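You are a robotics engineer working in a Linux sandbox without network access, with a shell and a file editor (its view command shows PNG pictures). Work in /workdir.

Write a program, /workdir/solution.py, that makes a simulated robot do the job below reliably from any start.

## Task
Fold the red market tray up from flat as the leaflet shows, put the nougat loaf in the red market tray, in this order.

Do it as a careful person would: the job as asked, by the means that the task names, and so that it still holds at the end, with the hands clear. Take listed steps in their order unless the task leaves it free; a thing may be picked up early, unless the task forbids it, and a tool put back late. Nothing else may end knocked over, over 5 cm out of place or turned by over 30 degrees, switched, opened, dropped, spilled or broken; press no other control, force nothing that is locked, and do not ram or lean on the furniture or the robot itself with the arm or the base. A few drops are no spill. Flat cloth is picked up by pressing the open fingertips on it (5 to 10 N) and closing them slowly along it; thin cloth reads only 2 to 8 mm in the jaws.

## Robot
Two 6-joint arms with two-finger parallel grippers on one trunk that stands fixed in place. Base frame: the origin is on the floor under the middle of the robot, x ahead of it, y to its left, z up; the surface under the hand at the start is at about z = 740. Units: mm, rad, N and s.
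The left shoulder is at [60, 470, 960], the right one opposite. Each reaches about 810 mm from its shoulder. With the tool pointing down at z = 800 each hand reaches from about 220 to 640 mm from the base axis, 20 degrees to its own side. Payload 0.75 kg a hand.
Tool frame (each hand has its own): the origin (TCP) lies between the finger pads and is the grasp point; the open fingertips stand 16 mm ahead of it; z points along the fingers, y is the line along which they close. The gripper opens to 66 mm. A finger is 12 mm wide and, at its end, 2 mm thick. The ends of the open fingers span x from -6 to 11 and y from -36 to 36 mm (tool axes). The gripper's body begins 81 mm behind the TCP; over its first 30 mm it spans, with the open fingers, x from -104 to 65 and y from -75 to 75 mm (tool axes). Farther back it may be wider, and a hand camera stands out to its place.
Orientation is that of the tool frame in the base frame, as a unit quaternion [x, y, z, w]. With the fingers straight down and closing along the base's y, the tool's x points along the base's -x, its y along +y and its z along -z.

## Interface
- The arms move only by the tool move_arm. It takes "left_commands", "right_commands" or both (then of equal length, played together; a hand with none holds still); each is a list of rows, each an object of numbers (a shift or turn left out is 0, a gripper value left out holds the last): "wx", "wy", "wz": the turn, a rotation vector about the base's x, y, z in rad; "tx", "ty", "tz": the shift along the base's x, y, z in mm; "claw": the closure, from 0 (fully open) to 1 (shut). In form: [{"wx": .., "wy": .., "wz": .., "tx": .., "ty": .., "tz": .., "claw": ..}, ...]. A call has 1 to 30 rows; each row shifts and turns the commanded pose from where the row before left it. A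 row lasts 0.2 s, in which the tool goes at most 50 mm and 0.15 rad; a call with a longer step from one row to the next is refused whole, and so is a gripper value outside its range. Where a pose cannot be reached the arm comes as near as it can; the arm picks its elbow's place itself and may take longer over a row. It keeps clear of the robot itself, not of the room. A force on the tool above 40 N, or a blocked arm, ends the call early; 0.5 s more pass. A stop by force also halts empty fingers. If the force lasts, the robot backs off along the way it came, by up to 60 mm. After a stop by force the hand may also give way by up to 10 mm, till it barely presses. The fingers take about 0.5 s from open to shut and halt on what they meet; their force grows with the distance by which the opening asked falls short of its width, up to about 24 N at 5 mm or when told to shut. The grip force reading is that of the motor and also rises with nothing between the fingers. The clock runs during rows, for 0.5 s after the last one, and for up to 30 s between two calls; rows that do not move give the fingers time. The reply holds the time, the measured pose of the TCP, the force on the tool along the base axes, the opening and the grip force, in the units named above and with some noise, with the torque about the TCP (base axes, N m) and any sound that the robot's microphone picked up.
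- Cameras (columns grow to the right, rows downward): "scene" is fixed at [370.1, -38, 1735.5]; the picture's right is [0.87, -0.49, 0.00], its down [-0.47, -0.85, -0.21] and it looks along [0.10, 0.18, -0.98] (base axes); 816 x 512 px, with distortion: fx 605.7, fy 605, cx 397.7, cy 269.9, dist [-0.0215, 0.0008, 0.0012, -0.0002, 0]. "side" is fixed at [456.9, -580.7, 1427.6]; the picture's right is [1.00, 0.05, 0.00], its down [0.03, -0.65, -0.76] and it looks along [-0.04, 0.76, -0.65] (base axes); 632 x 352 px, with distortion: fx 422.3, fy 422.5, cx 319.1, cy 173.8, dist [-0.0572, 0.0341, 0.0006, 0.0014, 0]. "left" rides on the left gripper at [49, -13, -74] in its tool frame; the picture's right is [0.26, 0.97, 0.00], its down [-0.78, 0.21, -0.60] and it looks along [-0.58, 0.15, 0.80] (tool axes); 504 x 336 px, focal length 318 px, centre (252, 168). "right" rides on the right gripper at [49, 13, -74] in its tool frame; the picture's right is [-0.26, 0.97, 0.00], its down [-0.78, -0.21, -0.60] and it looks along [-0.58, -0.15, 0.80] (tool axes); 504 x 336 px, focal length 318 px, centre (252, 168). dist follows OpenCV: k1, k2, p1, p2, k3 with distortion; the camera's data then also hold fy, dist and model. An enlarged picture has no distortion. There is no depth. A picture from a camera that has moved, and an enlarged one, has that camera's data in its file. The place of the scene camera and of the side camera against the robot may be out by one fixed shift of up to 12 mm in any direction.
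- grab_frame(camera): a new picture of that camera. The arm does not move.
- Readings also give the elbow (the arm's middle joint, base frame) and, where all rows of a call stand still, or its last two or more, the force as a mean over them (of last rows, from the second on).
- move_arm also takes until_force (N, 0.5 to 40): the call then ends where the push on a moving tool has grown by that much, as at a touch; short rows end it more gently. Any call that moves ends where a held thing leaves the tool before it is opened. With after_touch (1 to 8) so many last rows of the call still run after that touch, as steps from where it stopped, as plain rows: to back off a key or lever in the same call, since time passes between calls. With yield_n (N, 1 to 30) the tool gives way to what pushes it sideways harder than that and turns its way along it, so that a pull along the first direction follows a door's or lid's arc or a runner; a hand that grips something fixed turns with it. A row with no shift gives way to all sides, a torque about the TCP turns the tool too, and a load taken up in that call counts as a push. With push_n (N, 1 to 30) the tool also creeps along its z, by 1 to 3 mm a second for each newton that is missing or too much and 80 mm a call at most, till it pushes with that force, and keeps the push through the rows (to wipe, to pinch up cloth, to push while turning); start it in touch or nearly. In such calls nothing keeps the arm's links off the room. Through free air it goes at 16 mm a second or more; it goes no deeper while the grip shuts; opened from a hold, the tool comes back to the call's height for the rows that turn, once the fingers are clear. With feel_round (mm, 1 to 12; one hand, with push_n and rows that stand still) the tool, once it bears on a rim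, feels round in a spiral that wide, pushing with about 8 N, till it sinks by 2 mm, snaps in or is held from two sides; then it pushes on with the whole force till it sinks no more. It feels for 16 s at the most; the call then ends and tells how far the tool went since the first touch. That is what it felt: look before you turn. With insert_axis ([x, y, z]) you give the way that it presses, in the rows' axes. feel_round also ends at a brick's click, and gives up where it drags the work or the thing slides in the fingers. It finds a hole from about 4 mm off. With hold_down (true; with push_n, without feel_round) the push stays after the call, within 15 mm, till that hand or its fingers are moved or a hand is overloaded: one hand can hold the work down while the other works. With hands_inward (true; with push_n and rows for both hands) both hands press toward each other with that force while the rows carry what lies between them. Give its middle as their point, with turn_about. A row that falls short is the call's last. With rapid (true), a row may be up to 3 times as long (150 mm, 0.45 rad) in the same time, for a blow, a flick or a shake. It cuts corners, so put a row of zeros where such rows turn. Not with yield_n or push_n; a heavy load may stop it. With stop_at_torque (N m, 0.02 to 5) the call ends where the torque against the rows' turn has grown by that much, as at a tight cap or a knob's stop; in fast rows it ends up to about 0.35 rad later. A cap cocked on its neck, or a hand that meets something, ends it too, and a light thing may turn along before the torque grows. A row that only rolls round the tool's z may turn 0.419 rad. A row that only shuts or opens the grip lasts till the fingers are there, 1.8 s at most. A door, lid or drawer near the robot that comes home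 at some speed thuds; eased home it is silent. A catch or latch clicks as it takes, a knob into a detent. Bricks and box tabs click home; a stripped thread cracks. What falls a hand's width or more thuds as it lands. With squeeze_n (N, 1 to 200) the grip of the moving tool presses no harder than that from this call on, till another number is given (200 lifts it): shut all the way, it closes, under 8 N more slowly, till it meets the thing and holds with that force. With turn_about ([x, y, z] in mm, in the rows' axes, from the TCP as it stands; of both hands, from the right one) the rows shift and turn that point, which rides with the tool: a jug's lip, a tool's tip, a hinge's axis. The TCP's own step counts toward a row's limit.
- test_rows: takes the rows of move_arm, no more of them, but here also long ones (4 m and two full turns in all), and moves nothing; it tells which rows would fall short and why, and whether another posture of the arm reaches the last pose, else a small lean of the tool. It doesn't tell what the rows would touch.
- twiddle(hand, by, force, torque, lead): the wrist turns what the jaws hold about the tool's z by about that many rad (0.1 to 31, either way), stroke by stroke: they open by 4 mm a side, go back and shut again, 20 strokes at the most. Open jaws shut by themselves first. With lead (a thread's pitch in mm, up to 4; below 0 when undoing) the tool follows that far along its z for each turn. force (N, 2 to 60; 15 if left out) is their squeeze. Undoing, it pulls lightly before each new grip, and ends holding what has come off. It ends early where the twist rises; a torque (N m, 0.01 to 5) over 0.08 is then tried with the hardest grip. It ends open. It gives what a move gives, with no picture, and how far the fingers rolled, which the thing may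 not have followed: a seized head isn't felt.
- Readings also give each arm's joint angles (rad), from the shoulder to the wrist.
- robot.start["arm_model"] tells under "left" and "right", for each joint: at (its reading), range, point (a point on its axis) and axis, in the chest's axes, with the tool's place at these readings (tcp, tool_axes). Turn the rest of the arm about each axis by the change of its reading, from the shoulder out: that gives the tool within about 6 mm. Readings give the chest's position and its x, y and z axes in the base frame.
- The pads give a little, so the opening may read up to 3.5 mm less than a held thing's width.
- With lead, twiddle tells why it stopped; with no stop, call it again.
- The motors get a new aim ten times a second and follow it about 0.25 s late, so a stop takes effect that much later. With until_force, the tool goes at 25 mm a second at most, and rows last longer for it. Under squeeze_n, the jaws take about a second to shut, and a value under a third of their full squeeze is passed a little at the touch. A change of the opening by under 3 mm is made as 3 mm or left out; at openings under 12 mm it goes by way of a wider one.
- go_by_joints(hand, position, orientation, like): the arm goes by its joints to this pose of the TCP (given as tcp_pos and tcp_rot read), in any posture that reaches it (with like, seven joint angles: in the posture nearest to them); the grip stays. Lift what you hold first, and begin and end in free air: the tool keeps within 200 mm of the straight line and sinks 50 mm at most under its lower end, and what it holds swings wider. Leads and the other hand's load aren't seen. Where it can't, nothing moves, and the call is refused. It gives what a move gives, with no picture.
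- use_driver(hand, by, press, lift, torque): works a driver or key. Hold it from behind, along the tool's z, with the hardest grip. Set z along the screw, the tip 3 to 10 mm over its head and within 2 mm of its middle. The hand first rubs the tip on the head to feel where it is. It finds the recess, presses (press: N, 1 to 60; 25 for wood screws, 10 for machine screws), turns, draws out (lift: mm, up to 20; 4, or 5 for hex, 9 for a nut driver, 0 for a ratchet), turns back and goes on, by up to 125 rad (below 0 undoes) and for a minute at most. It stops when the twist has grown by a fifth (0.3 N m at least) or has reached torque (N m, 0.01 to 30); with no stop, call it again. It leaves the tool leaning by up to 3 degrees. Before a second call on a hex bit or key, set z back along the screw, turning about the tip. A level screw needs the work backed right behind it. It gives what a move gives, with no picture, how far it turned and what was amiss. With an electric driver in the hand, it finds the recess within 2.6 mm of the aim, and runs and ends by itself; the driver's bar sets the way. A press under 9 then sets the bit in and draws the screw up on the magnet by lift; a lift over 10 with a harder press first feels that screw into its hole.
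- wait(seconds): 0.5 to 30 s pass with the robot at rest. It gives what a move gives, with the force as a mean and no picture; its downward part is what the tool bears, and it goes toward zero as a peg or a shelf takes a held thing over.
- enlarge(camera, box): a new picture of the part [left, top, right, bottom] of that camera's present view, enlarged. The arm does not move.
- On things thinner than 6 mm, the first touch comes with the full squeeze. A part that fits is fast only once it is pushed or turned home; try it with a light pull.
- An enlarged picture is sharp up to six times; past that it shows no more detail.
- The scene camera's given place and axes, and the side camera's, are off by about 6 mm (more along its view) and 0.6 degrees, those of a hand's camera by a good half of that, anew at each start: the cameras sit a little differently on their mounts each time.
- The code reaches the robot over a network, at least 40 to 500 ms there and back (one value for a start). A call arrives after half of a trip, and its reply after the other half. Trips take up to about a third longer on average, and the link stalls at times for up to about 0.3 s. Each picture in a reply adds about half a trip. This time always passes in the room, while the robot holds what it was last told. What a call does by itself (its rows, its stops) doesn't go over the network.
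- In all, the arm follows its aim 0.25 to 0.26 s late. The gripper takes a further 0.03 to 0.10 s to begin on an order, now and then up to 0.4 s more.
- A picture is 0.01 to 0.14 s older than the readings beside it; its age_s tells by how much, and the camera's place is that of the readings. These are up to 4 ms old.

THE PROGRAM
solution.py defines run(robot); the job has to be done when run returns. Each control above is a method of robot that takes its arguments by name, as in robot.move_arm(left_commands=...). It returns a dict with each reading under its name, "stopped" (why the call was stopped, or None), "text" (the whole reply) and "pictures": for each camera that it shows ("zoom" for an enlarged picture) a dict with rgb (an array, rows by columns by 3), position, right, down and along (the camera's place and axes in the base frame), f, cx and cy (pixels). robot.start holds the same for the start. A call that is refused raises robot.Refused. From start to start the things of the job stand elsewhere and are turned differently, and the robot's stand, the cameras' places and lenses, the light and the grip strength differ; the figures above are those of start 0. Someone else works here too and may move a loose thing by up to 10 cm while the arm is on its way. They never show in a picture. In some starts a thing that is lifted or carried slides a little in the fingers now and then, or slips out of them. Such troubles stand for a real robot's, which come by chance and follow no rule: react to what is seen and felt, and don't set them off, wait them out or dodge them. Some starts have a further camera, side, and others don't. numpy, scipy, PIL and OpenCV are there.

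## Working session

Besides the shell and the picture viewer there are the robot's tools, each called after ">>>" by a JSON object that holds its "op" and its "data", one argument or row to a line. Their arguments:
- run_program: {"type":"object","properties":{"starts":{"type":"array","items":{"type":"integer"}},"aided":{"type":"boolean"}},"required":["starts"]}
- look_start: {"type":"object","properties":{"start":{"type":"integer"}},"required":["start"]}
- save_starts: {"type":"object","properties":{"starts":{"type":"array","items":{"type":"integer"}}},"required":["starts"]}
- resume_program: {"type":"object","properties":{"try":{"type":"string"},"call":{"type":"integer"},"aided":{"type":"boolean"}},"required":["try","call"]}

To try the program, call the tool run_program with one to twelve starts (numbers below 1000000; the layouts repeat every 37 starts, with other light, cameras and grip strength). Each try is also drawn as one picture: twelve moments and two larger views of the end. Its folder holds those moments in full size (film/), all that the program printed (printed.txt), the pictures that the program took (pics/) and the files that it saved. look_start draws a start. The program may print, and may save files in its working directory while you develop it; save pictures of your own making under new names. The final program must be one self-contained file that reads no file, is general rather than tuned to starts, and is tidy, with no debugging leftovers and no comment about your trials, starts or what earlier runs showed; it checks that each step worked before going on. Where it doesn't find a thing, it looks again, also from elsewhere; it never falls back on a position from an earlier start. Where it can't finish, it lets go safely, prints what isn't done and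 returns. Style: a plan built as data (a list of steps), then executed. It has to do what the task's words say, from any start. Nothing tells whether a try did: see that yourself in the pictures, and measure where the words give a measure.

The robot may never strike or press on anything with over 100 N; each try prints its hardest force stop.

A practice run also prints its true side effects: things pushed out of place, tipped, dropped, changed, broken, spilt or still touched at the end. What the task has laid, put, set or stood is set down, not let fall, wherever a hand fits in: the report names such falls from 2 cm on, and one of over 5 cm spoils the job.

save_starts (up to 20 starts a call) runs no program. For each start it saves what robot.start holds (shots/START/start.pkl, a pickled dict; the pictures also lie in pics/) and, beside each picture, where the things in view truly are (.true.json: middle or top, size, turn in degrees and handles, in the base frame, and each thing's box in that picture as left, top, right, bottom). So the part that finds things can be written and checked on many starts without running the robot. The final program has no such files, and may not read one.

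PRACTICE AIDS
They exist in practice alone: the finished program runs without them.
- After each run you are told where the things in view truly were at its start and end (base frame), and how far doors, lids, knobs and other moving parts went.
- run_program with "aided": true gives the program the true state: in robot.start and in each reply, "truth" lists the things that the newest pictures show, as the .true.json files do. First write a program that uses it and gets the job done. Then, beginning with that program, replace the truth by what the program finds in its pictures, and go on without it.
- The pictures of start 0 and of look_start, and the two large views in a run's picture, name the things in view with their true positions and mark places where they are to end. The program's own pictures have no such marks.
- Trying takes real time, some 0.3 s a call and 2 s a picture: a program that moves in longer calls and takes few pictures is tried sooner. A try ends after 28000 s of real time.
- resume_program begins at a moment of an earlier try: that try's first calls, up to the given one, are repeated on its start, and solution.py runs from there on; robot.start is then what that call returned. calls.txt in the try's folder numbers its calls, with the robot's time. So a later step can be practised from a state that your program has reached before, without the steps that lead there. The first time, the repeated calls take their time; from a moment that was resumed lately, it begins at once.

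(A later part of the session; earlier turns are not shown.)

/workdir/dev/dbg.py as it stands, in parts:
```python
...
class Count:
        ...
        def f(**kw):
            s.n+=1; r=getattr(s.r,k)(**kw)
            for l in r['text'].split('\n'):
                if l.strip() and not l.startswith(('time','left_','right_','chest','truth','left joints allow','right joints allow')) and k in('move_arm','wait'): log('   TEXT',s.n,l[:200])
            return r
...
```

```bash
cd /workdir && cat src/d_fold.py dev/dbg.py dev/mk.py
```

```text
FLIPS = (DOWN, rot_z(180) @ DOWN)       # the two ways round that the jaws can stand


def sin(degrees):
    return np.sin(np.radians(degrees))


def cos(degrees):
    return np.cos(np.radians(degrees))


def easiest(arm, options):
    """Of options (choice, poses of the fingertips), the choice that strains the arm least."""
    rated = [(max(map(arm.strain, poses)), i, choice) for i, (choice, poses) in enumerate(options)]
    strain, _, choice = min(rated)
    return choice, strain


def on_panel(frame, angle, out, pitch, flip):
    """Fingertips so far out from a crease, with the jaws parallel to its panel folded to the angle."""
    return frame @ rot_x(90 - angle) @ shift(0, 0, out) @ rot_y(pitch) @ flip


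def route_through(places):
    """Closely spaced places (x, y, yaw) on straight legs through the given ones."""
    route = [np.array(places[0], float)]
    for goal in places[1:]:
        change = goal - route[-1]
        route += list(np.linspace(route[-1], goal, int(max(np.linalg.norm(change[:2]) / 15, abs(change[2]) / 6)) + 2)[1:])
    return route


Bite = namedtuple("Bite", "opening entry touch shut out")


def bite_of(frame, rest, angle, pitch, flip, least=8):
    """How to grip a flap that rests at one angle with jaws that stand at a steeper one.

    The lower finger goes in clear of the flap's edge, moves up to it and stays there while the
    jaws shut; the fingertips then hold the flap so far out from its crease."""
    gap, slope = HEIGHT * sin(angle - rest), np.tan(np.radians(angle - rest))
    lowest = 1 + 8 * sin(abs(pitch))

    def tips(lower_finger, opening):
        out = max((lowest - lower_finger * cos(angle)) / sin(angle), least + lowest)
        return frame @ rot_x(90 - angle) @ shift(0, lower_finger + opening / 2, out) @ rot_y(pitch) @ flip, out

    out = tips(-gap, 0)[1]
    depth = HEIGHT * cos(angle - rest) - out
    opening = depth * slope + 22
    return Bite(opening, tips(-gap - 10, opening)[0], tips(-gap - 1, opening)[0],
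                tips(-gap - 1, depth * slope + 4)[0], HEIGHT - depth / cos(angle - rest) + 1)


class Folder(Job):
    def rise(self, arm, height=100):
        """Lift the fingertips straight up, clear of everything on the table."""
        tips = arm.tool @ shift(*TIP)
        if tips[2, 3] < TABLE + height - 10:
            self.rig.move({arm: [Way(shift(0, 0, TABLE + height - tips[2, 3]) @ tips)]}, free=True)

    def approach(self, arm, pose, opening, back=60, squeeze=200):
        """Travel to a place behind the pose, along the fingers, and go in."""
        before = pose @ shift(0, 0, -back)
        self.rise(arm)
        self.rig.travel({arm: shift(0, 0, max(0, TABLE + 100 - before[2, 3])) @ before}, opening, squeeze_n=squeeze)
        self.rig.move({arm: [Way(before), Way(pose @ shift(0, 0, -back / 2))]}, free=True)
        self.rig.move({arm: [Way(pose)]}, step=12)

    def drag(self, arm, *goals):
        """Press the open fingertips on the tray's floor and slide it through the goals (x, y, yaw)."""
        route = route_through([self.tray.values[:3], *goals])
        places = [Tray(place).pose for place in route]

        def options():
            middle = route[len(route) // 2]
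            for u in (0, 45, -45):
                x, y, _ = carry(Tray(middle).pose, vec(u, 0, 0)) - arm.points[1]
                heading = np.degrees(np.arctan2(y, x)) - middle[2]
                for lean in (0, -15, -28):
                    hold = shift(u, 0, 1 + 7 * sin(-lean)) @ rot_z(heading) @ rot_y(lean) @ DOWN
                    yield hold, [place @ hold for place in places[::len(places) // 5 + 1] + places[-1:]]

        hold, strain = easiest(arm, options())
        self.note("drag", strain)
        self.approach(arm, places[0] @ hold, 56)
        steps = np.diff([carry(place @ hold, vec(0, 0, 0)) for place in places], axis=0)
        pulls = 2.5 * steps / (np.linalg.norm(steps, axis=1)[:, None] + 2)
        self.rig.move({arm: [Way(places[0] @ hold, downward(9))]
                       + [Way(place @ hold, downward(9) + pull) for place, pull in zip(places[1:], pulls)]}, rest=2)
        aim = places[-1] @ hold
        for _ in range(3):
            miss = difference(places[-1] @ hold, arm.tool @ shift(*TIP)) * (1, 1, 0, 0, 0, 1)
            if np.linalg.norm(miss[:2]) > 3 or abs(miss[5]) > 0.03:
                aim = displaced(aim, miss)
                self.rig.move({arm: [Way(aim, downward(9) + pulls[-1])]}, step=10, rest=1)
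        self.let_up(arm)
        self.tray = Tray([*route[-1], *self.tray.values[3:]])

    def let_up(self, arm, opening=None):
        """Take the load off the fingertips where they are, then lift them."""
        tips = arm.tool @ shift(*TIP)
        arm.aim = arm.tool
        self.rig.move({arm: [Way(tips), Way(shift(0, 0, 3) @ tips, opening=opening), Way(shift(0, 0, 12) @ tips),
                             Way(shift(0, 0, TABLE + 100 - tips[2, 3]) @ tips)]})

    def pinch_up(self, arm, crease, along, length, press=13, squeeze=7, tilt=45):
        """Start a flat flap: one fingertip holds the card beside the crease, the other lifts the flap's edge."""
        def tips(roll):
            return self.tray.crease(crease, along) @ shift(0, OPEN / 2 - length - 5, -1) @ rot_x(roll)

        flip, strain = easiest(arm, ((flip, [tips(0) @ flip, tips(-tilt) @ flip]) for flip in FLIPS))
        self.note("pinch", strain)
        frame = self.tray.crease(crease, along)
        self.approach(arm, shift(0, 0, 10) @ tips(3) @ flip, OPEN)
        self.rig.move({arm: [Way(tips(3) @ flip), Way(tips(3) @ flip, downward(press))]}, step=4)
        for roll in np.arange(2.3, -1, -0.35):
            self.rig.move({arm: [Way(tips(roll) @ flip, downward(press))]})
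            if arm.moment @ frame[:3, 0] > -0.01 * press:
                break
        self.rig.move({arm: [Way(tips(roll) @ flip, downward(press), 44)]}, rest=5, squeeze_n=squeeze)
        self.note("pinched", roll, arm.opening)
        inner = vec(0, flip[1, 1] * arm.opening / 2, TIP[2])
        pivot = tips(roll) @ shift(0, arm.opening / 2, 0)
        self.rig.move({arm: [Way(pivot @ rot_x(-angle) @ flip, downward(press))
                             for angle in np.arange(0, tilt + 1, 2.5)]}, point=inner)
        self.note("tilted", arm.opening)
        self.let_up(arm, OPEN)

    def seize(self, arm, bite):
        """Slip the lower finger under a flap that stands up a little and shut the jaws on it."""
        self.approach(arm, bite.entry, bite.opening)
        self.rig.move({arm: [Way(bite.touch), Way(bite.touch), Way(bite.shut), Way(bite.shut, opening=0)]}, rest=2)
        self.note("shut", arm.opening, carry(inverse(bite.shut), carry(arm.tool, TIP)))

    def release(self, arm, pose, opening=36):
        """Go to the pose, open the jaws there and draw the fingers off the card."""
        self.rig.move({arm: [Way(pose), Way(pose), Way(pose, opening=opening), Way(pose),
                             Way(pose @ shift(0, 0, -55))]})

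    def lift_plans(self, tray, end, side, to=62):
        ear, wall = ("ear", end, side), ("wall", side)
        angle = np.clip(tray[ear] + 26, 50, 75)
        for flip in FLIPS:
            for pitch in (5, 15, 25):
                pitch *= side * end
                bite = bite_of(tray.crease(ear, 70 * side), tray[ear], angle, pitch, flip)
                path = [on_panel(tray.folded({wall: lift}).crease(ear, 70 * side), angle - lift / 12, bite.out, pitch, flip)
                        for lift in np.linspace(0, to, 13)]
                yield (bite, path), [bite.entry, path[6], path[-1]]

    def lift_wall(self, arm, end, side):
        """Raise a flat long wall by one of its ears, which stands up a little."""
        (bite, path), strain = easiest(arm, self.lift_plans(self.tray, end, side))
        self.note("lift", strain)
        self.seize(arm, bite)
        self.rig.move({arm: [Way(pose) for pose in path]}, rest=12)
        self.note("lifted", arm.opening)
        self.release(arm, path[7])

    def bend_plans(self, tray, side, to):
        rest = tray["wall", side]
        angle = max(rest, np.clip(rest + 25, 55, 75))
        for flip in FLIPS:
            for along in (0, 55, -55):
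                for pitch in (0, 25, -25):
                    frame = tray.crease(("wall", side), along)
                    bite = bite_of(frame, rest, angle, pitch, flip, 22 if rest > 45 else 8)
                    path = [on_panel(frame, a, bite.out, pitch, flip) for a in (*np.linspace(angle, to, 12), 0.66 * to - 4)]
                    yield (bite, path), [bite.entry, path[6], path[-2]]

    def bend_wall(self, arm, side, to, dwell=0):
        """Take a long wall that stands up a little by its faces and bend it to the angle."""
        (bite, path), strain = easiest(arm, self.bend_plans(self.tray, side, to))
        self.note("bend", strain, bite.out)
        self.seize(arm, bite)
        self.rig.move({arm: [Way(pose) for pose in path[:-1]]}, rest=1)
        if dwell:
            self.rig.take(self.rig.robot.wait(seconds=dwell))
        err(self, arm, path[-2], "bent")
        self.release(arm, path[-1])

    def carry_plans(self, tray, places):
        for side in (1, -1):
            if tray["wall", side] > 75:
                for flip in FLIPS:
                    for pitch in (0, 20, -20):
                        grip = inverse(tray.pose) @ on_panel(tray.crease(("wall", side)), tray["wall", side], 18, pitch, flip)
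                        path = [place @ grip for place in places]
                        yield path, path[::max(1, len(path) // 8)] + path[-1:]

    def slide(self, arm, *routes):
        """Take the tray by a long wall and slide it along the easiest of the routes, lists of (x, y, yaw)."""
        def options():
            for goals in routes:
                route = route_through([self.tray.values[:3], *goals])
                for path, poses in self.carry_plans(self.tray, [Tray(place).pose for place in route]):
                    yield (path, route[-1]), poses

        (path, goal), strain = easiest(arm, options())
        self.note("slide", strain)
        self.approach(arm, path[0], 34)
        self.rig.move({arm: [Way(path[0], opening=0)]}, rest=2)
        self.rig.move({arm: [Way(shift(0, 0, 1) @ pose) for pose in path]})
        self.release(arm, path[-1])
        self.tray = Tray([*goal, *self.tray.values[3:]])

    def hold(self, arm, end):
        """Grip a long wall away from an end; gives the side and the fingertips' pose in the wall's frame."""
        def options():
            for side in (1, -1):
                wall = "wall", side
                for flip in FLIPS:
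                    for pitch in (25, 35):
                        pose = on_panel(self.tray.crease(wall, -45 * end), self.tray[wall], 22, pitch * end * side, flip)
                        yield (side, pose), [pose]

        (side, pose), strain = easiest(arm, options())
        self.note("hold", strain, side, pose[:3, 0])
        self.approach(arm, pose, 30)
        self.rig.move({arm: [Way(pose, opening=0)] * 3 + [Way(pose, downward(5))]})
        return side, pose

    def tuck_ear(self, arm, end, side, to=131):
        ear, wall = ("ear", end, side), ("wall", side)

        def options():
            for flip in FLIPS:
                path = [on_panel(self.tray.folded({wall: w}).crease(ear, 70 * side), a, 33, 90 * side * end, flip)
                        for w, a in [(self.tray[wall], self.tray[ear]),
                                     *((86, a) for a in np.linspace(self.tray[ear], to, 16)), (82, 82)]]
                yield path, path[::4]

        path, strain = easiest(arm, options())
        self.note("ear", strain)
        self.approach(arm, path[0], 34)
        self.rig.move({arm: [Way(path[0], opening=0)] * 3 + [Way(pose) for pose in path[1:-1]]})
        self.rig.take(self.rig.robot.wait(seconds=4))
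        err(self, arm, path[-2], "tucked")
        self.release(arm, path[-1], 20)
import time,pickle
np.set_printoptions(precision=1, suppress=True, linewidth=200)
LOG=open('log.txt','w'); T0=time.time()
def log(*a): print(*a,file=LOG,flush=True)
def truth(job): return {t['name'].replace('red market tray','').strip():t for t in job.rig.reply.get('truth',[])}
def true_tray(job):
    T=truth(job); t=T['']; y=job.tray.values[2]; y=y+wrap(t['yaw']-y,180); tr=Tray([*t['centre'][:2],y]+[0]*12); fl=1 if abs(wrap(y-t['yaw']))<90 else -1
    for n,x in T.items():
        if 'now' not in x: continue
        e=fl*(1 if 'right' in n else -1); s=fl*(-1 if 'front' in n else 1)
        k=('ear',e,s) if 'ear' in n else ('outer',e) if 'outer' in n else ('top',e) if 'top' in n else ('inner',e) if 'inner' in n else ('wall',s)
        tr[k]=x['now']
    return tr
def nm(k): return k[0][0]+''.join('+-'[i<0] for i in k[1:])
def st(tr): return '@%.0f,%.0f/%.0f '%tuple(tr.values[:3])+' '.join('%s=%.0f'%(nm(k),tr[k]) for k in CREASES if abs(tr[k])>1.5)
def ang(job):
    if '' not in truth(job): return ''
    snd=[l for l in job.rig.reply['text'].split('\n') if 'ound' in l or 'click' in l or 'heard' in l]; tl=truth(job)['']['tilt']
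    return st(true_tray(job))+(' tilt%d'%tl if tl else '')+(' '+str(snd) if snd else '')+(' STOP '+job.rig.reply['stopped'][:60] if job.rig.reply.get('stopped') else '')
def show(job,arm,frame,tag='',point=TIP):
    I=inverse(frame); T=I@arm.tool@shift(*point); e=difference(T,I@arm.aim@shift(*point))
    log(tag,arm.name[0],T[:3,3],'e',e[:3],np.degrees(e[3:]),'F',(I[:3,:3]@arm.force).round().astype(int),'M%.2f'%(I[:3,:3]@arm.moment)[0],'w',arm.opening,ang(job))
def err(job,arm,pose,tag=''):
    I=inverse(job.tray.pose); e=difference(I@arm.tool@shift(*TIP),I@pose); want=arm.posture(pose@shift(*-TIP))
    log(tag,arm.name[0],'e',e[:3],np.degrees(e[3:]),'F',(I[:3,:3]@arm.force).round().astype(int),'q',np.degrees(arm.angles+arm.zero).round().astype(int),'want',np.degrees(want).round().astype(int),'w',arm.opening,ang(job))
def side(job,rad=130,cam='side'):
    c=job.rig.robot.start['pictures'][cam]; x,y,z=carry(inverse(camera_pose(c)),job.tray.pose[:3,3]+[0,0,30]); H,W=c['rgb'].shape[:2]; hh=rad*c['f']/z; hw=hh*W/H
    u=np.clip(c['cx']+c['f']*x/z,hw,W-hw); v=np.clip(c['cy']+c['f']*y/z,hh,H-hh); job.rig.take(job.rig.robot.enlarge(camera=cam,box=[int(u-hw),int(v-hh),int(u+hw),int(v+hh)]))
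def save(job,name):
    s=dict(arms={a.name:{k:getattr(a,k).tolist() for k in('zero','slack','mount','command','aim')} for a in job.rig.arms.values()},scene=job.rig.scene_error.tolist(),tray=job.tray.values.tolist(),calls=job.rig.robot.n,extra=getattr(job,'extra',None))
    open(name+'.state','w').write(repr(s)); log('saved',name,'call',job.rig.robot.n,'real %.0f'%(time.time()-T0))
class Count:
    def __init__(s,r,n=0,start=None): s.r=r; s.n=n; s.start=start or r.start; s.Refused=r.Refused
    def __getattr__(s,k):
        def f(**kw):
            s.n+=1; r=getattr(s.r,k)(**kw)
            for l in r['text'].split('\n'):
                if l.strip() and not l.startswith(('time','left_','right_','chest','truth','left joints allow','right joints allow')) and k in('move_arm','wait'): log('   TEXT',s.n,l[:200])
            return r
        return f
class Dev(Folder):
    def note(s,tag,*a): log(tag,*[np.round(x,2) if not isinstance(x,str) else x for x in a],'|',ang(s))
    def look(s,*a,**k): s.tray=true_tray(s); log('look',st(s.tray))
def begin(robot):
    if STATE is None: return Dev(Count(robot))
    import base64,zlib
    s0=pickle.loads(zlib.decompress(base64.b64decode(START0)))
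    for c in s0['pictures'].values(): c['rgb']=np.zeros(c['rgb'],'u1')
    job=Dev(Count(robot,STATE['calls'],s0))
    for a in job.rig.arms.values():
        for k,v in STATE['arms'][a.name].items(): setattr(a,k,np.array(v))
        if hasattr(a,'trim'): a.command=displaced(a.command,a.trim)
    job.rig.scene_error=np.array(STATE['scene']); job.tray=Tray(STATE['tray']); job.rig.take(robot.start); job.extra=STATE['extra']; return job
import sys,glob,pickle,zlib,base64,re,os,numpy as np
open('/workdir/solution.py','w').write('def run(robot): pass\n')
os.chdir('/workdir'); src=''.join(open(f).read() for f in sorted(glob.glob('src/[a-y]_*.py')))+open('dev/dbg.py').read(); st='STATE=None\n'
if len(sys.argv)>2:
    d=sorted(glob.glob('runs/'+sys.argv[2]+'*/'+sys.argv[3]+'.state'))[-1]; k=int(re.search(r'start(\d+)',d).group(1)); s0=pickle.load(open(f'shots/{k}/start.pkl','rb'))
    for c in s0['pictures'].values(): c['rgb']=c['rgb'].shape
    s=open(d).read(); st='STATE='+s+'\nSTART0='+repr(base64.b64encode(zlib.compress(pickle.dumps(s0))))+'\n'; print(d,eval(s)['calls'])
open('solution.py','w').write(src+st+open('dev/'+sys.argv[1]+'.py').read())
```

```bash
cd /workdir && for f in e20 e21 e27 e29 e30; do echo "#### $f"; cat dev/$f.py; done; cat dev/base.py dev/C dev/L; ls runs | tail -30
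```

```text
#### e20
def wall(job,end,s):
    arm=job.left
    job.pinch_up(arm,('ear',end,s),68*s,48); job.look()
    job.lift_wall(arm,end,s); job.look()
    for i in range(3):
        job.bend_wall(arm,s,131,5); job.look(); r=job.tray['wall',s]
        if r>75: break
def run(robot):
    job=begin(robot); rig,arm=job.rig,job.left; job.look()
    job.bend_wall(arm,-1,131,5); job.look()
    y=job.tray.values[2]
    job.slide(arm,*[[vec(345,200,y),vec(345,200,g)] for g in (270,-90)]); job.look()
    wall(job,-1,1)
    job.slide(arm,[vec(360,120,270+360*round((job.tray.values[2]-270)/360))]); job.look()
    job.rise(arm); job.park(arm); side(job,200); job.rig.scene_view(job.tray.pose[:3,3],200); save(job,'walls')
#### e21
def run(robot):
    job=begin(robot); rig,arm=job.rig,job.left; job.look()
    job.bend_wall(arm,-1,131,5); job.look()
    job.rise(arm)
    sd,pose=job.hold(job.right,-1); job.look(); job.extra=[sd,pose.tolist()]
    for s in(1,-1): job.tuck_ear(arm,-1,s); job.look(); err(job,job.right,pose)
    job.rise(arm); side(job,150); job.rig.scene_view(job.tray.pose[:3,3],200); save(job,'ears')
#### e27
def precrease(job,arm,holder,grip,end):
    rig=job.rig; inner=('inner',end); tray=job.tray.folded({('outer',end):0,('top',end):0,inner:0}); U=tray.pose[:3,0]*end
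    def at(o,d,out,flip,i=12): return on_panel(tray.folded({('outer',end):o,('top',end):d-i}).crease(inner),i,out,0,flip)
    def options():
        for flip in FLIPS:
            bite=bite_of(tray.crease(inner),20,50,0,flip)
            yield (bite,flip),[bite.entry,at(0,90,bite.out,flip),at(0,130,bite.out,flip)]
    (bite,flip),strain=easiest(arm,options()); job.note('flap',strain,bite.out,bite.opening)
    rig.move({holder:[Way(grip),Way(shift(0,0,30)@grip)]},step=10); err(job,holder,shift(0,0,30)@grip,'lifted')
    job.approach(arm,bite.entry,bite.opening); err(job,arm,bite.entry,'entry')
    rig.move({holder:[Way(shift(0,0,15)@grip),Way(grip),Way(grip,downward(5))],arm:[Way(bite.entry),Way(bite.touch),Way(bite.touch),Way(bite.touch),Way(bite.shut),Way(bite.shut,opening=0)]},rest=2); err(job,arm,bite.shut,'shut')
    job.extra=[-1,grip.tolist(),flip.tolist(),bite.out]; save(job,'bitten')
    d0=50
    for d,f in ((60,3),(75,7),(90,10),(105,12),(120,12),(132,12),(132,14)):
        a=max(0,d-100); F=-U*f*cos(a)+downward(3+f*sin(a))
        ws=[Way(at(0,x,bite.out,flip),F) for x in np.linspace(d0,d,4)[1:]]; d0=d
        rig.move({arm:ws,holder:[Way(grip,U*f*cos(a)+downward(5))]},rest=3); err(job,arm,ws[-1].pose,'d%d'%d); err(job,holder,grip,'   h')
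    side(job,130)
    ws=[Way(at(0,x,bite.out,flip)) for x in (125,110,95,85)]
    rig.move({arm:ws,holder:[Way(grip,downward(5))]},rest=3); err(job,arm,ws[-1].pose,'back')
    save(job,'creased')
    ws=[Way(at(o,80,bite.out,flip)) for o in (5,15,25,35,45,55)]
    rig.move({arm:ws},rest=8); err(job,arm,ws[-1].pose,'up')
    job.release(arm,at(25,80,bite.out,flip),30); job.look()
def run(robot):
    job=begin(robot); rig,arm=job.rig,job.left; job.look(); R=job.right
    for i in range(2): job.park(arm); log(difference(arm.tool,arm.aim))
    grip=R.tool@shift(*TIP)
    precrease(job,arm,R,grip,-1)
    job.rise(arm,130); side(job,150); save(job,'flap')
#### e29
def roll(job,arm,holder,g2,end):
    rig=job.rig; tray=job.tray; F=tray.pose@rot_z(90-90*end); o0=tray['outer',end]
    def push(o,r=38,off=1,lean=45,w=66):
        return F@shift(90.5+r*cos(o)+off*sin(o),0,1+r*sin(o)-off*cos(o))@rot_y(lean)@shift(-w/2,0,0)@rot_z(90),w
    def tips(d,lean,s=26):
        Q=carry(inverse(F)@tray.folded({('outer',end):90,('top',end):90,('inner',end):d-90}).placed()['inner',end],vec(end*(142+s),0,0))
        w=(92-Q[0])/cos(lean)
        return F@shift(*Q)@rot_y(lean)@shift(w/2,0,0)@rot_z(90),w
    A=[push(o0,38,10),push(40),push(50),push(60)]; B=[push(o) for o in (70,80,90)]+[tips(d,l) for d,l in((69,45),(95,35),(115,25),(135,14),(155,5),(170,0),(180,0))]
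    flip,strain=easiest(arm,((f,[p@f for p,w in A+B]) for f in FLIPS)); job.note('roll',strain)
    job.approach(arm,A[0][0]@flip,66)
    for way,miss in rig.follow(arm,[Way(p@flip,None,w) for p,w in A[1:]]): err(job,arm,way.pose,'w%.0f'%way.opening)
    rig.move({holder:[Way(g2,downward(5))]},rest=2); job.look()
    for way,miss in rig.follow(arm,[Way(p@flip,None,w) for p,w in B]): err(job,arm,way.pose,'w%.0f'%way.opening)
    p=way.pose; job.extra=job.extra[:2]+[p.tolist()]; save(job,'rolled')
    for sq in(4,8,14): rig.move({arm:[Way(p,opening=0)]},rest=5,squeeze_n=sq); err(job,arm,p,'squeezed')
    side(job,100)
def run(robot):
    job=begin(robot); rig,arm=job.rig,job.left; job.look(); R=job.right
    grip=np.array(job.extra[1]); fr=job.tray.crease(('wall',-1)); g2=fr@rot_x(-12)@inverse(fr)@grip; job.extra[1]=g2.tolist()
    roll(job,arm,R,g2,-1); save(job,'squeezed')
    job.release(arm,arm.tool@shift(*TIP),20); job.look(); job.release(R,g2,20); job.look(); job.rig.scene_view(job.tray.pose[:3,3],200); save(job,'end1')
#### e30
def run(robot):
    job=begin(robot); rig,arm=job.rig,job.left; job.look(); R=job.right
    p=np.array(job.extra[2]); g2=np.array(job.extra[1])
    rig.move({arm:[Way(p,downward(2),0)]},rest=3,squeeze_n=5); err(job,arm,p,'light')
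    for i in range(2): rig.take(rig.robot.wait(seconds=6)); err(job,arm,p,'wait')
    for i in range(3):
        rig.move({arm:[Way(p,downward(2),14)]},rest=4); err(job,arm,p,'open')
        rig.move({arm:[Way(p,downward(2),0)]},rest=8); err(job,arm,p,'shut')
    job.release(R,g2,24); job.look()
    wall=('wall',1); fr=job.tray.crease(wall,70)
    def options():
        for flip in FLIPS:
            for pitch in (30,40,48):
                ps=[on_panel(fr,a,28,-pitch,flip) for a in (job.tray[wall],94)]
                yield ps,ps
    ps,strain=easiest(R,options()); log('far',strain)
    job.approach(R,ps[0],26); rig.move({R:[Way(ps[0],opening=0)]*3+[Way(ps[1])]},rest=3); err(job,R,ps[1],'upright')
    for i in range(2):
        rig.move({arm:[Way(p,downward(2),14)]},rest=4); err(job,arm,p,'open')
        rig.move({arm:[Way(p,downward(2),0)]},rest=8,squeeze_n=5); err(job,arm,p,'shut')
    side(job,100); save(job,'far')
    job.release(arm,p,20); job.look(); job.release(R,ps[1],20); job.look(); save(job,'end1')
import glob,pickle,os
os.chdir('/workdir')
exec(''.join(open(f).read() for f in sorted(glob.glob('src/[a-y]_*.py'))))
np.set_printoptions(precision=2, suppress=True, linewidth=200)
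def start(k): return pickle.load(open(f'shots/{k}/start.pkl','rb'))
#!/bin/bash
/workdir/dev/L ${1:-1} | sed 's/ q \[.*want \[[^]]*\]//; s/@[^ ]* //' | cut -c1-${2:-200}
#!/bin/bash
cd /workdir; for d in $(ls -d runs/*/ | tail -${1:-1}); do echo $d; cat $d/log.txt; done
021_start1
022_start1
023_start1
024_start1
025_start1
026_start1
027_start1
028_start1
029_start1
030_start1
031_start1
032_start1
033_start1
034_start1
035_start1
036_start1
037_start1
038_start1
039_start1
040_start1
041_start1
042_start1
043_start1
044_start1
045_start1
046_start1
047_start1
048_start1
049_start1
050_start1
```

View /workdir/start0/pics/000_scene.png

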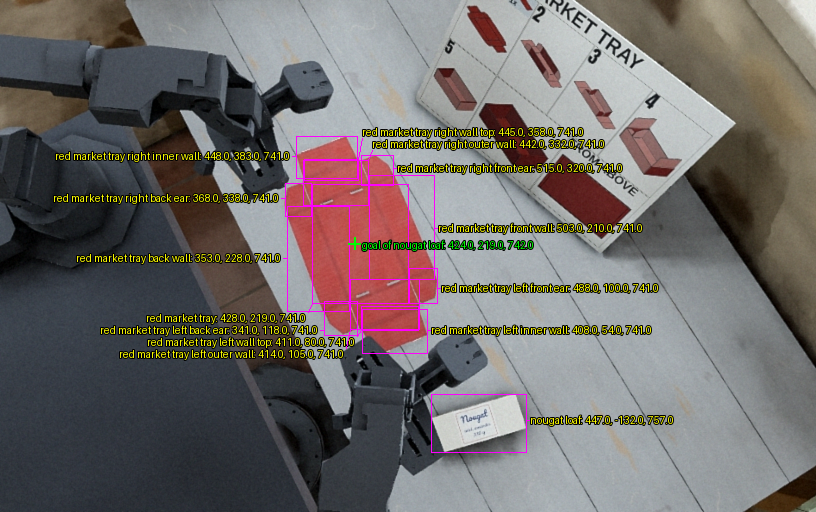

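```bash
cd /workdir && cat dev/t3.py | head -40; cat dev/top.py; python3 - <<'E'
import json
for k in range(37):
    T={t['name']:t for t in json.load(open(f'shots/{k}/pics/000_scene.true.json'))['things']}
    t=T.get('red market tray'); l=T.get('nougat loaf'); f=[v for n,v in T.items() if 'leaflet' in n]
    s='%2d tray %4.0f %4.0f %4.0f'%(k,*t['centre'][:2],t['yaw'])
    if l: s+=' | loaf %4.0f %4.0f %4.0f'%(*l['centre'][:2],l['yaw'])
    if f: s+=' | leaf %s %s %4.0f'%([round(x) for x in f[0]['centre']],[round(x) for x in f[0].get('size',[])],f[0]['yaw'])
    print(s)
print(T['red market tray'],T['nougat loaf'])
E
```

```text
exec(open('/workdir/dev/base.py').read())
import json
for k in range(37):
    d=json.load(open(f'/workdir/shots/{k}/pics/000_scene.true.json'))
    T={t['name']:t for t in (d if isinstance(d,list) else d['things'])}
    t=T.get('leaflet'); 
    if not t: print(k,'none'); continue
    P=shift(*t['centre'])@rot_z(t['yaw']); s=np.array(t['size'])/2
    c=carry(P,[(-s[0],-s[1],0),(s[0],-s[1],0)])[:,:2]
    tr=T['red market tray']; lo=T['nougat loaf']
    print(k,t['size'],t['yaw'],c.round().tolist(),'tray',tr['centre'][:2],tr['yaw'],'loaf',lo['centre'][:2],lo['yaw'],lo['size'],[n for n in T if 'tray' not in n and n not in('leaflet','nougat loaf')])
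import pickle,numpy as np,cv2,sys
from PIL import Image
ims=[]
for k in eval(sys.argv[1]):
    s=pickle.load(open(f'shots/{k}/start.pkl','rb')); c=s['pictures']['scene']
    X,Y=np.meshgrid(np.arange(900,100,-3.),np.arange(600,-550,-3.),indexing='ij')
    P=np.stack([X,Y,X*0+740],-1)-c['position']; z=P@c['along']
    u=c['cx']+c['f']*(P@c['right'])/z; v=c['cy']+c['f']*(P@c['down'])/z
    im=cv2.remap(np.ascontiguousarray(c['rgb']),u.astype('f4'),v.astype('f4'),cv2.INTER_LINEAR)
    px=lambda x,y:(int((600-y)/3),int((900-x)/3))
    for x in(200,300,400,500,600):
        for y in range(-400,500,100): cv2.circle(im,px(x,y),2 if y==0 else 1,(0,255,0),-1)
    cv2.putText(im,str(k)+('s' if 'side' in s['pictures'] else ''),(2,16),0,.6,(255,255,0),2)
    ims.append(im)
while len(ims)%5: ims.append(ims[0]*0)
Image.fromarray(np.vstack([np.hstack(ims[k:k+5]) for k in range(0,len(ims),5)])).save(sys.argv[2])
 0 tray  428  219   83 | loaf  447 -132  -13
 1 tray  423    8  100 | loaf  489 -341 -178 | leaf [714, 13, 873] [420, 193, 265]  -74
 2 tray  466  177   82 | loaf  441 -196  140
 3 tray  466   37  -51 | loaf  435 -216 -169 | leaf [787, 150, 873] [420, 193, 265]  -95
 4 tray  522  216 -167 | loaf  416 -117  -87
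 5 tray  321   20 -123 | loaf  466 -218  158 | leaf [697, 30, 873] [420, 193, 265]  -99
 6 tray  328   19  -53 | loaf  451 -222  -77 | leaf [667, 81, 873] [420, 193, 265]  -73
 7 tray  392  112   84 | loaf  441 -232  -27 | leaf [665, 61, 873] [420, 193, 265]  -90
 8 tray  533  230 -124 | loaf  417  -96 -137
 9 tray  430  102 -115 | loaf  545 -157 -141
10 tray  281  128   98 | loaf  425 -168   -6 | leaf [620, 134, 873] [420, 193, 265]  -86
11 tray  506  218  -77 | loaf  406  -44 -112
12 tray  376  142 -114 | loaf  464 -132 -154 | leaf [722, 238, 873] [420, 193, 265]  -78
13 tray  453  226   94 | loaf  417 -118 -123 | leaf [715, 201, 873] [420, 193, 265]  -96
14 tray  383   44   89 | loaf  412 -231  118 | leaf [686, -11, 873] [420, 193, 265]  -94
15 tray  357  121  -90 | loaf  488 -121  -82
16 tray  382  244   87 | loaf  465 -109   34 | leaf [650, 213, 873] [420, 193, 265]  -77
17 tray  474  145  -74 | loaf  440 -203   -6
18 tray  473   57  -62 | loaf  422 -140 -167 | leaf [751, 62, 873] [420, 193, 265]  -81
19 tray  459   73  -93 | loaf  440 -218   73 | leaf [690, 200, 873] [420, 193, 265]  -84
20 tray  295  176 -104 | loaf  408 -107   -6 | leaf [604, 266, 873] [420, 193, 265]  -95
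21 tray  461   35  -82 | loaf  606 -270 -165
22 tray  465  173   98 | loaf  566 -189 -109
23 tray  411  105   61 | loaf  424 -120   -1 | leaf [702, 156, 873] [420, 193, 265]  -93
24 tray  468    9 -114 | loaf  517 -221  104
25 tray  443  285  132 | loaf  445 -241  144 | leaf [774, 22, 873] [420, 193, 265]  -87
26 tray  432  225  -97 | loaf  450 -135  -28
27 tray  411  106 -105 | loaf  494 -146   50 | leaf [684, 239, 873] [420, 193, 265]  -90
28 tray  445  103  170 | loaf  440 -219 -110
29 tray  362   38   42 | loaf  421 -206  105 | leaf [733, 134, 873] [420, 193, 265] -103
30 tray  476  214  108 | loaf  420 -169   17 | leaf [712, 254, 873] [420, 193, 265]  -79
31 tray  303  160   92 | loaf  395 -249  -75 | leaf [592, 135, 873] [420, 193, 265]  -80
32 tray  489  109   91 | loaf  567 -191   57
33 tray  401   69   48 | loaf  466 -238 -103
34 tray  435   42 -107 | loaf  479 -307 -102 | leaf [718, 137, 873] [420, 193, 265] -103
35 tray  520  212  -88 | loaf  432  -51  165 | leaf [755, 284, 873] [420, 193, 265]  -96
36 tray  424  136  -72 | loaf  554 -160   88
{'name': 'red market tray', 'centre': [424.0, 136.0, 741.0], 'size': [181.0, 104.0, 2.0], 'yaw': -72.0, 'tilt': 0, 'foot_top_z': [740.0, 742.0], 'box': [279, 292, 398, 365]} {'name': 'nougat loaf', 'centre': [554.0, -160.0, 757.0], 'size': [144.0, 54.0, 34.0], 'yaw': 88.0, 'tilt': 0, 'foot_top_z': [740.0, 774.0], 'box': [532, 267, 591, 319]}
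```

```bash
cd /workdir && python3 dev/top.py 'range(20)' dev/a.png && python3 dev/top.py 'range(20,37)' dev/b.png
```

```text
(no output)
```

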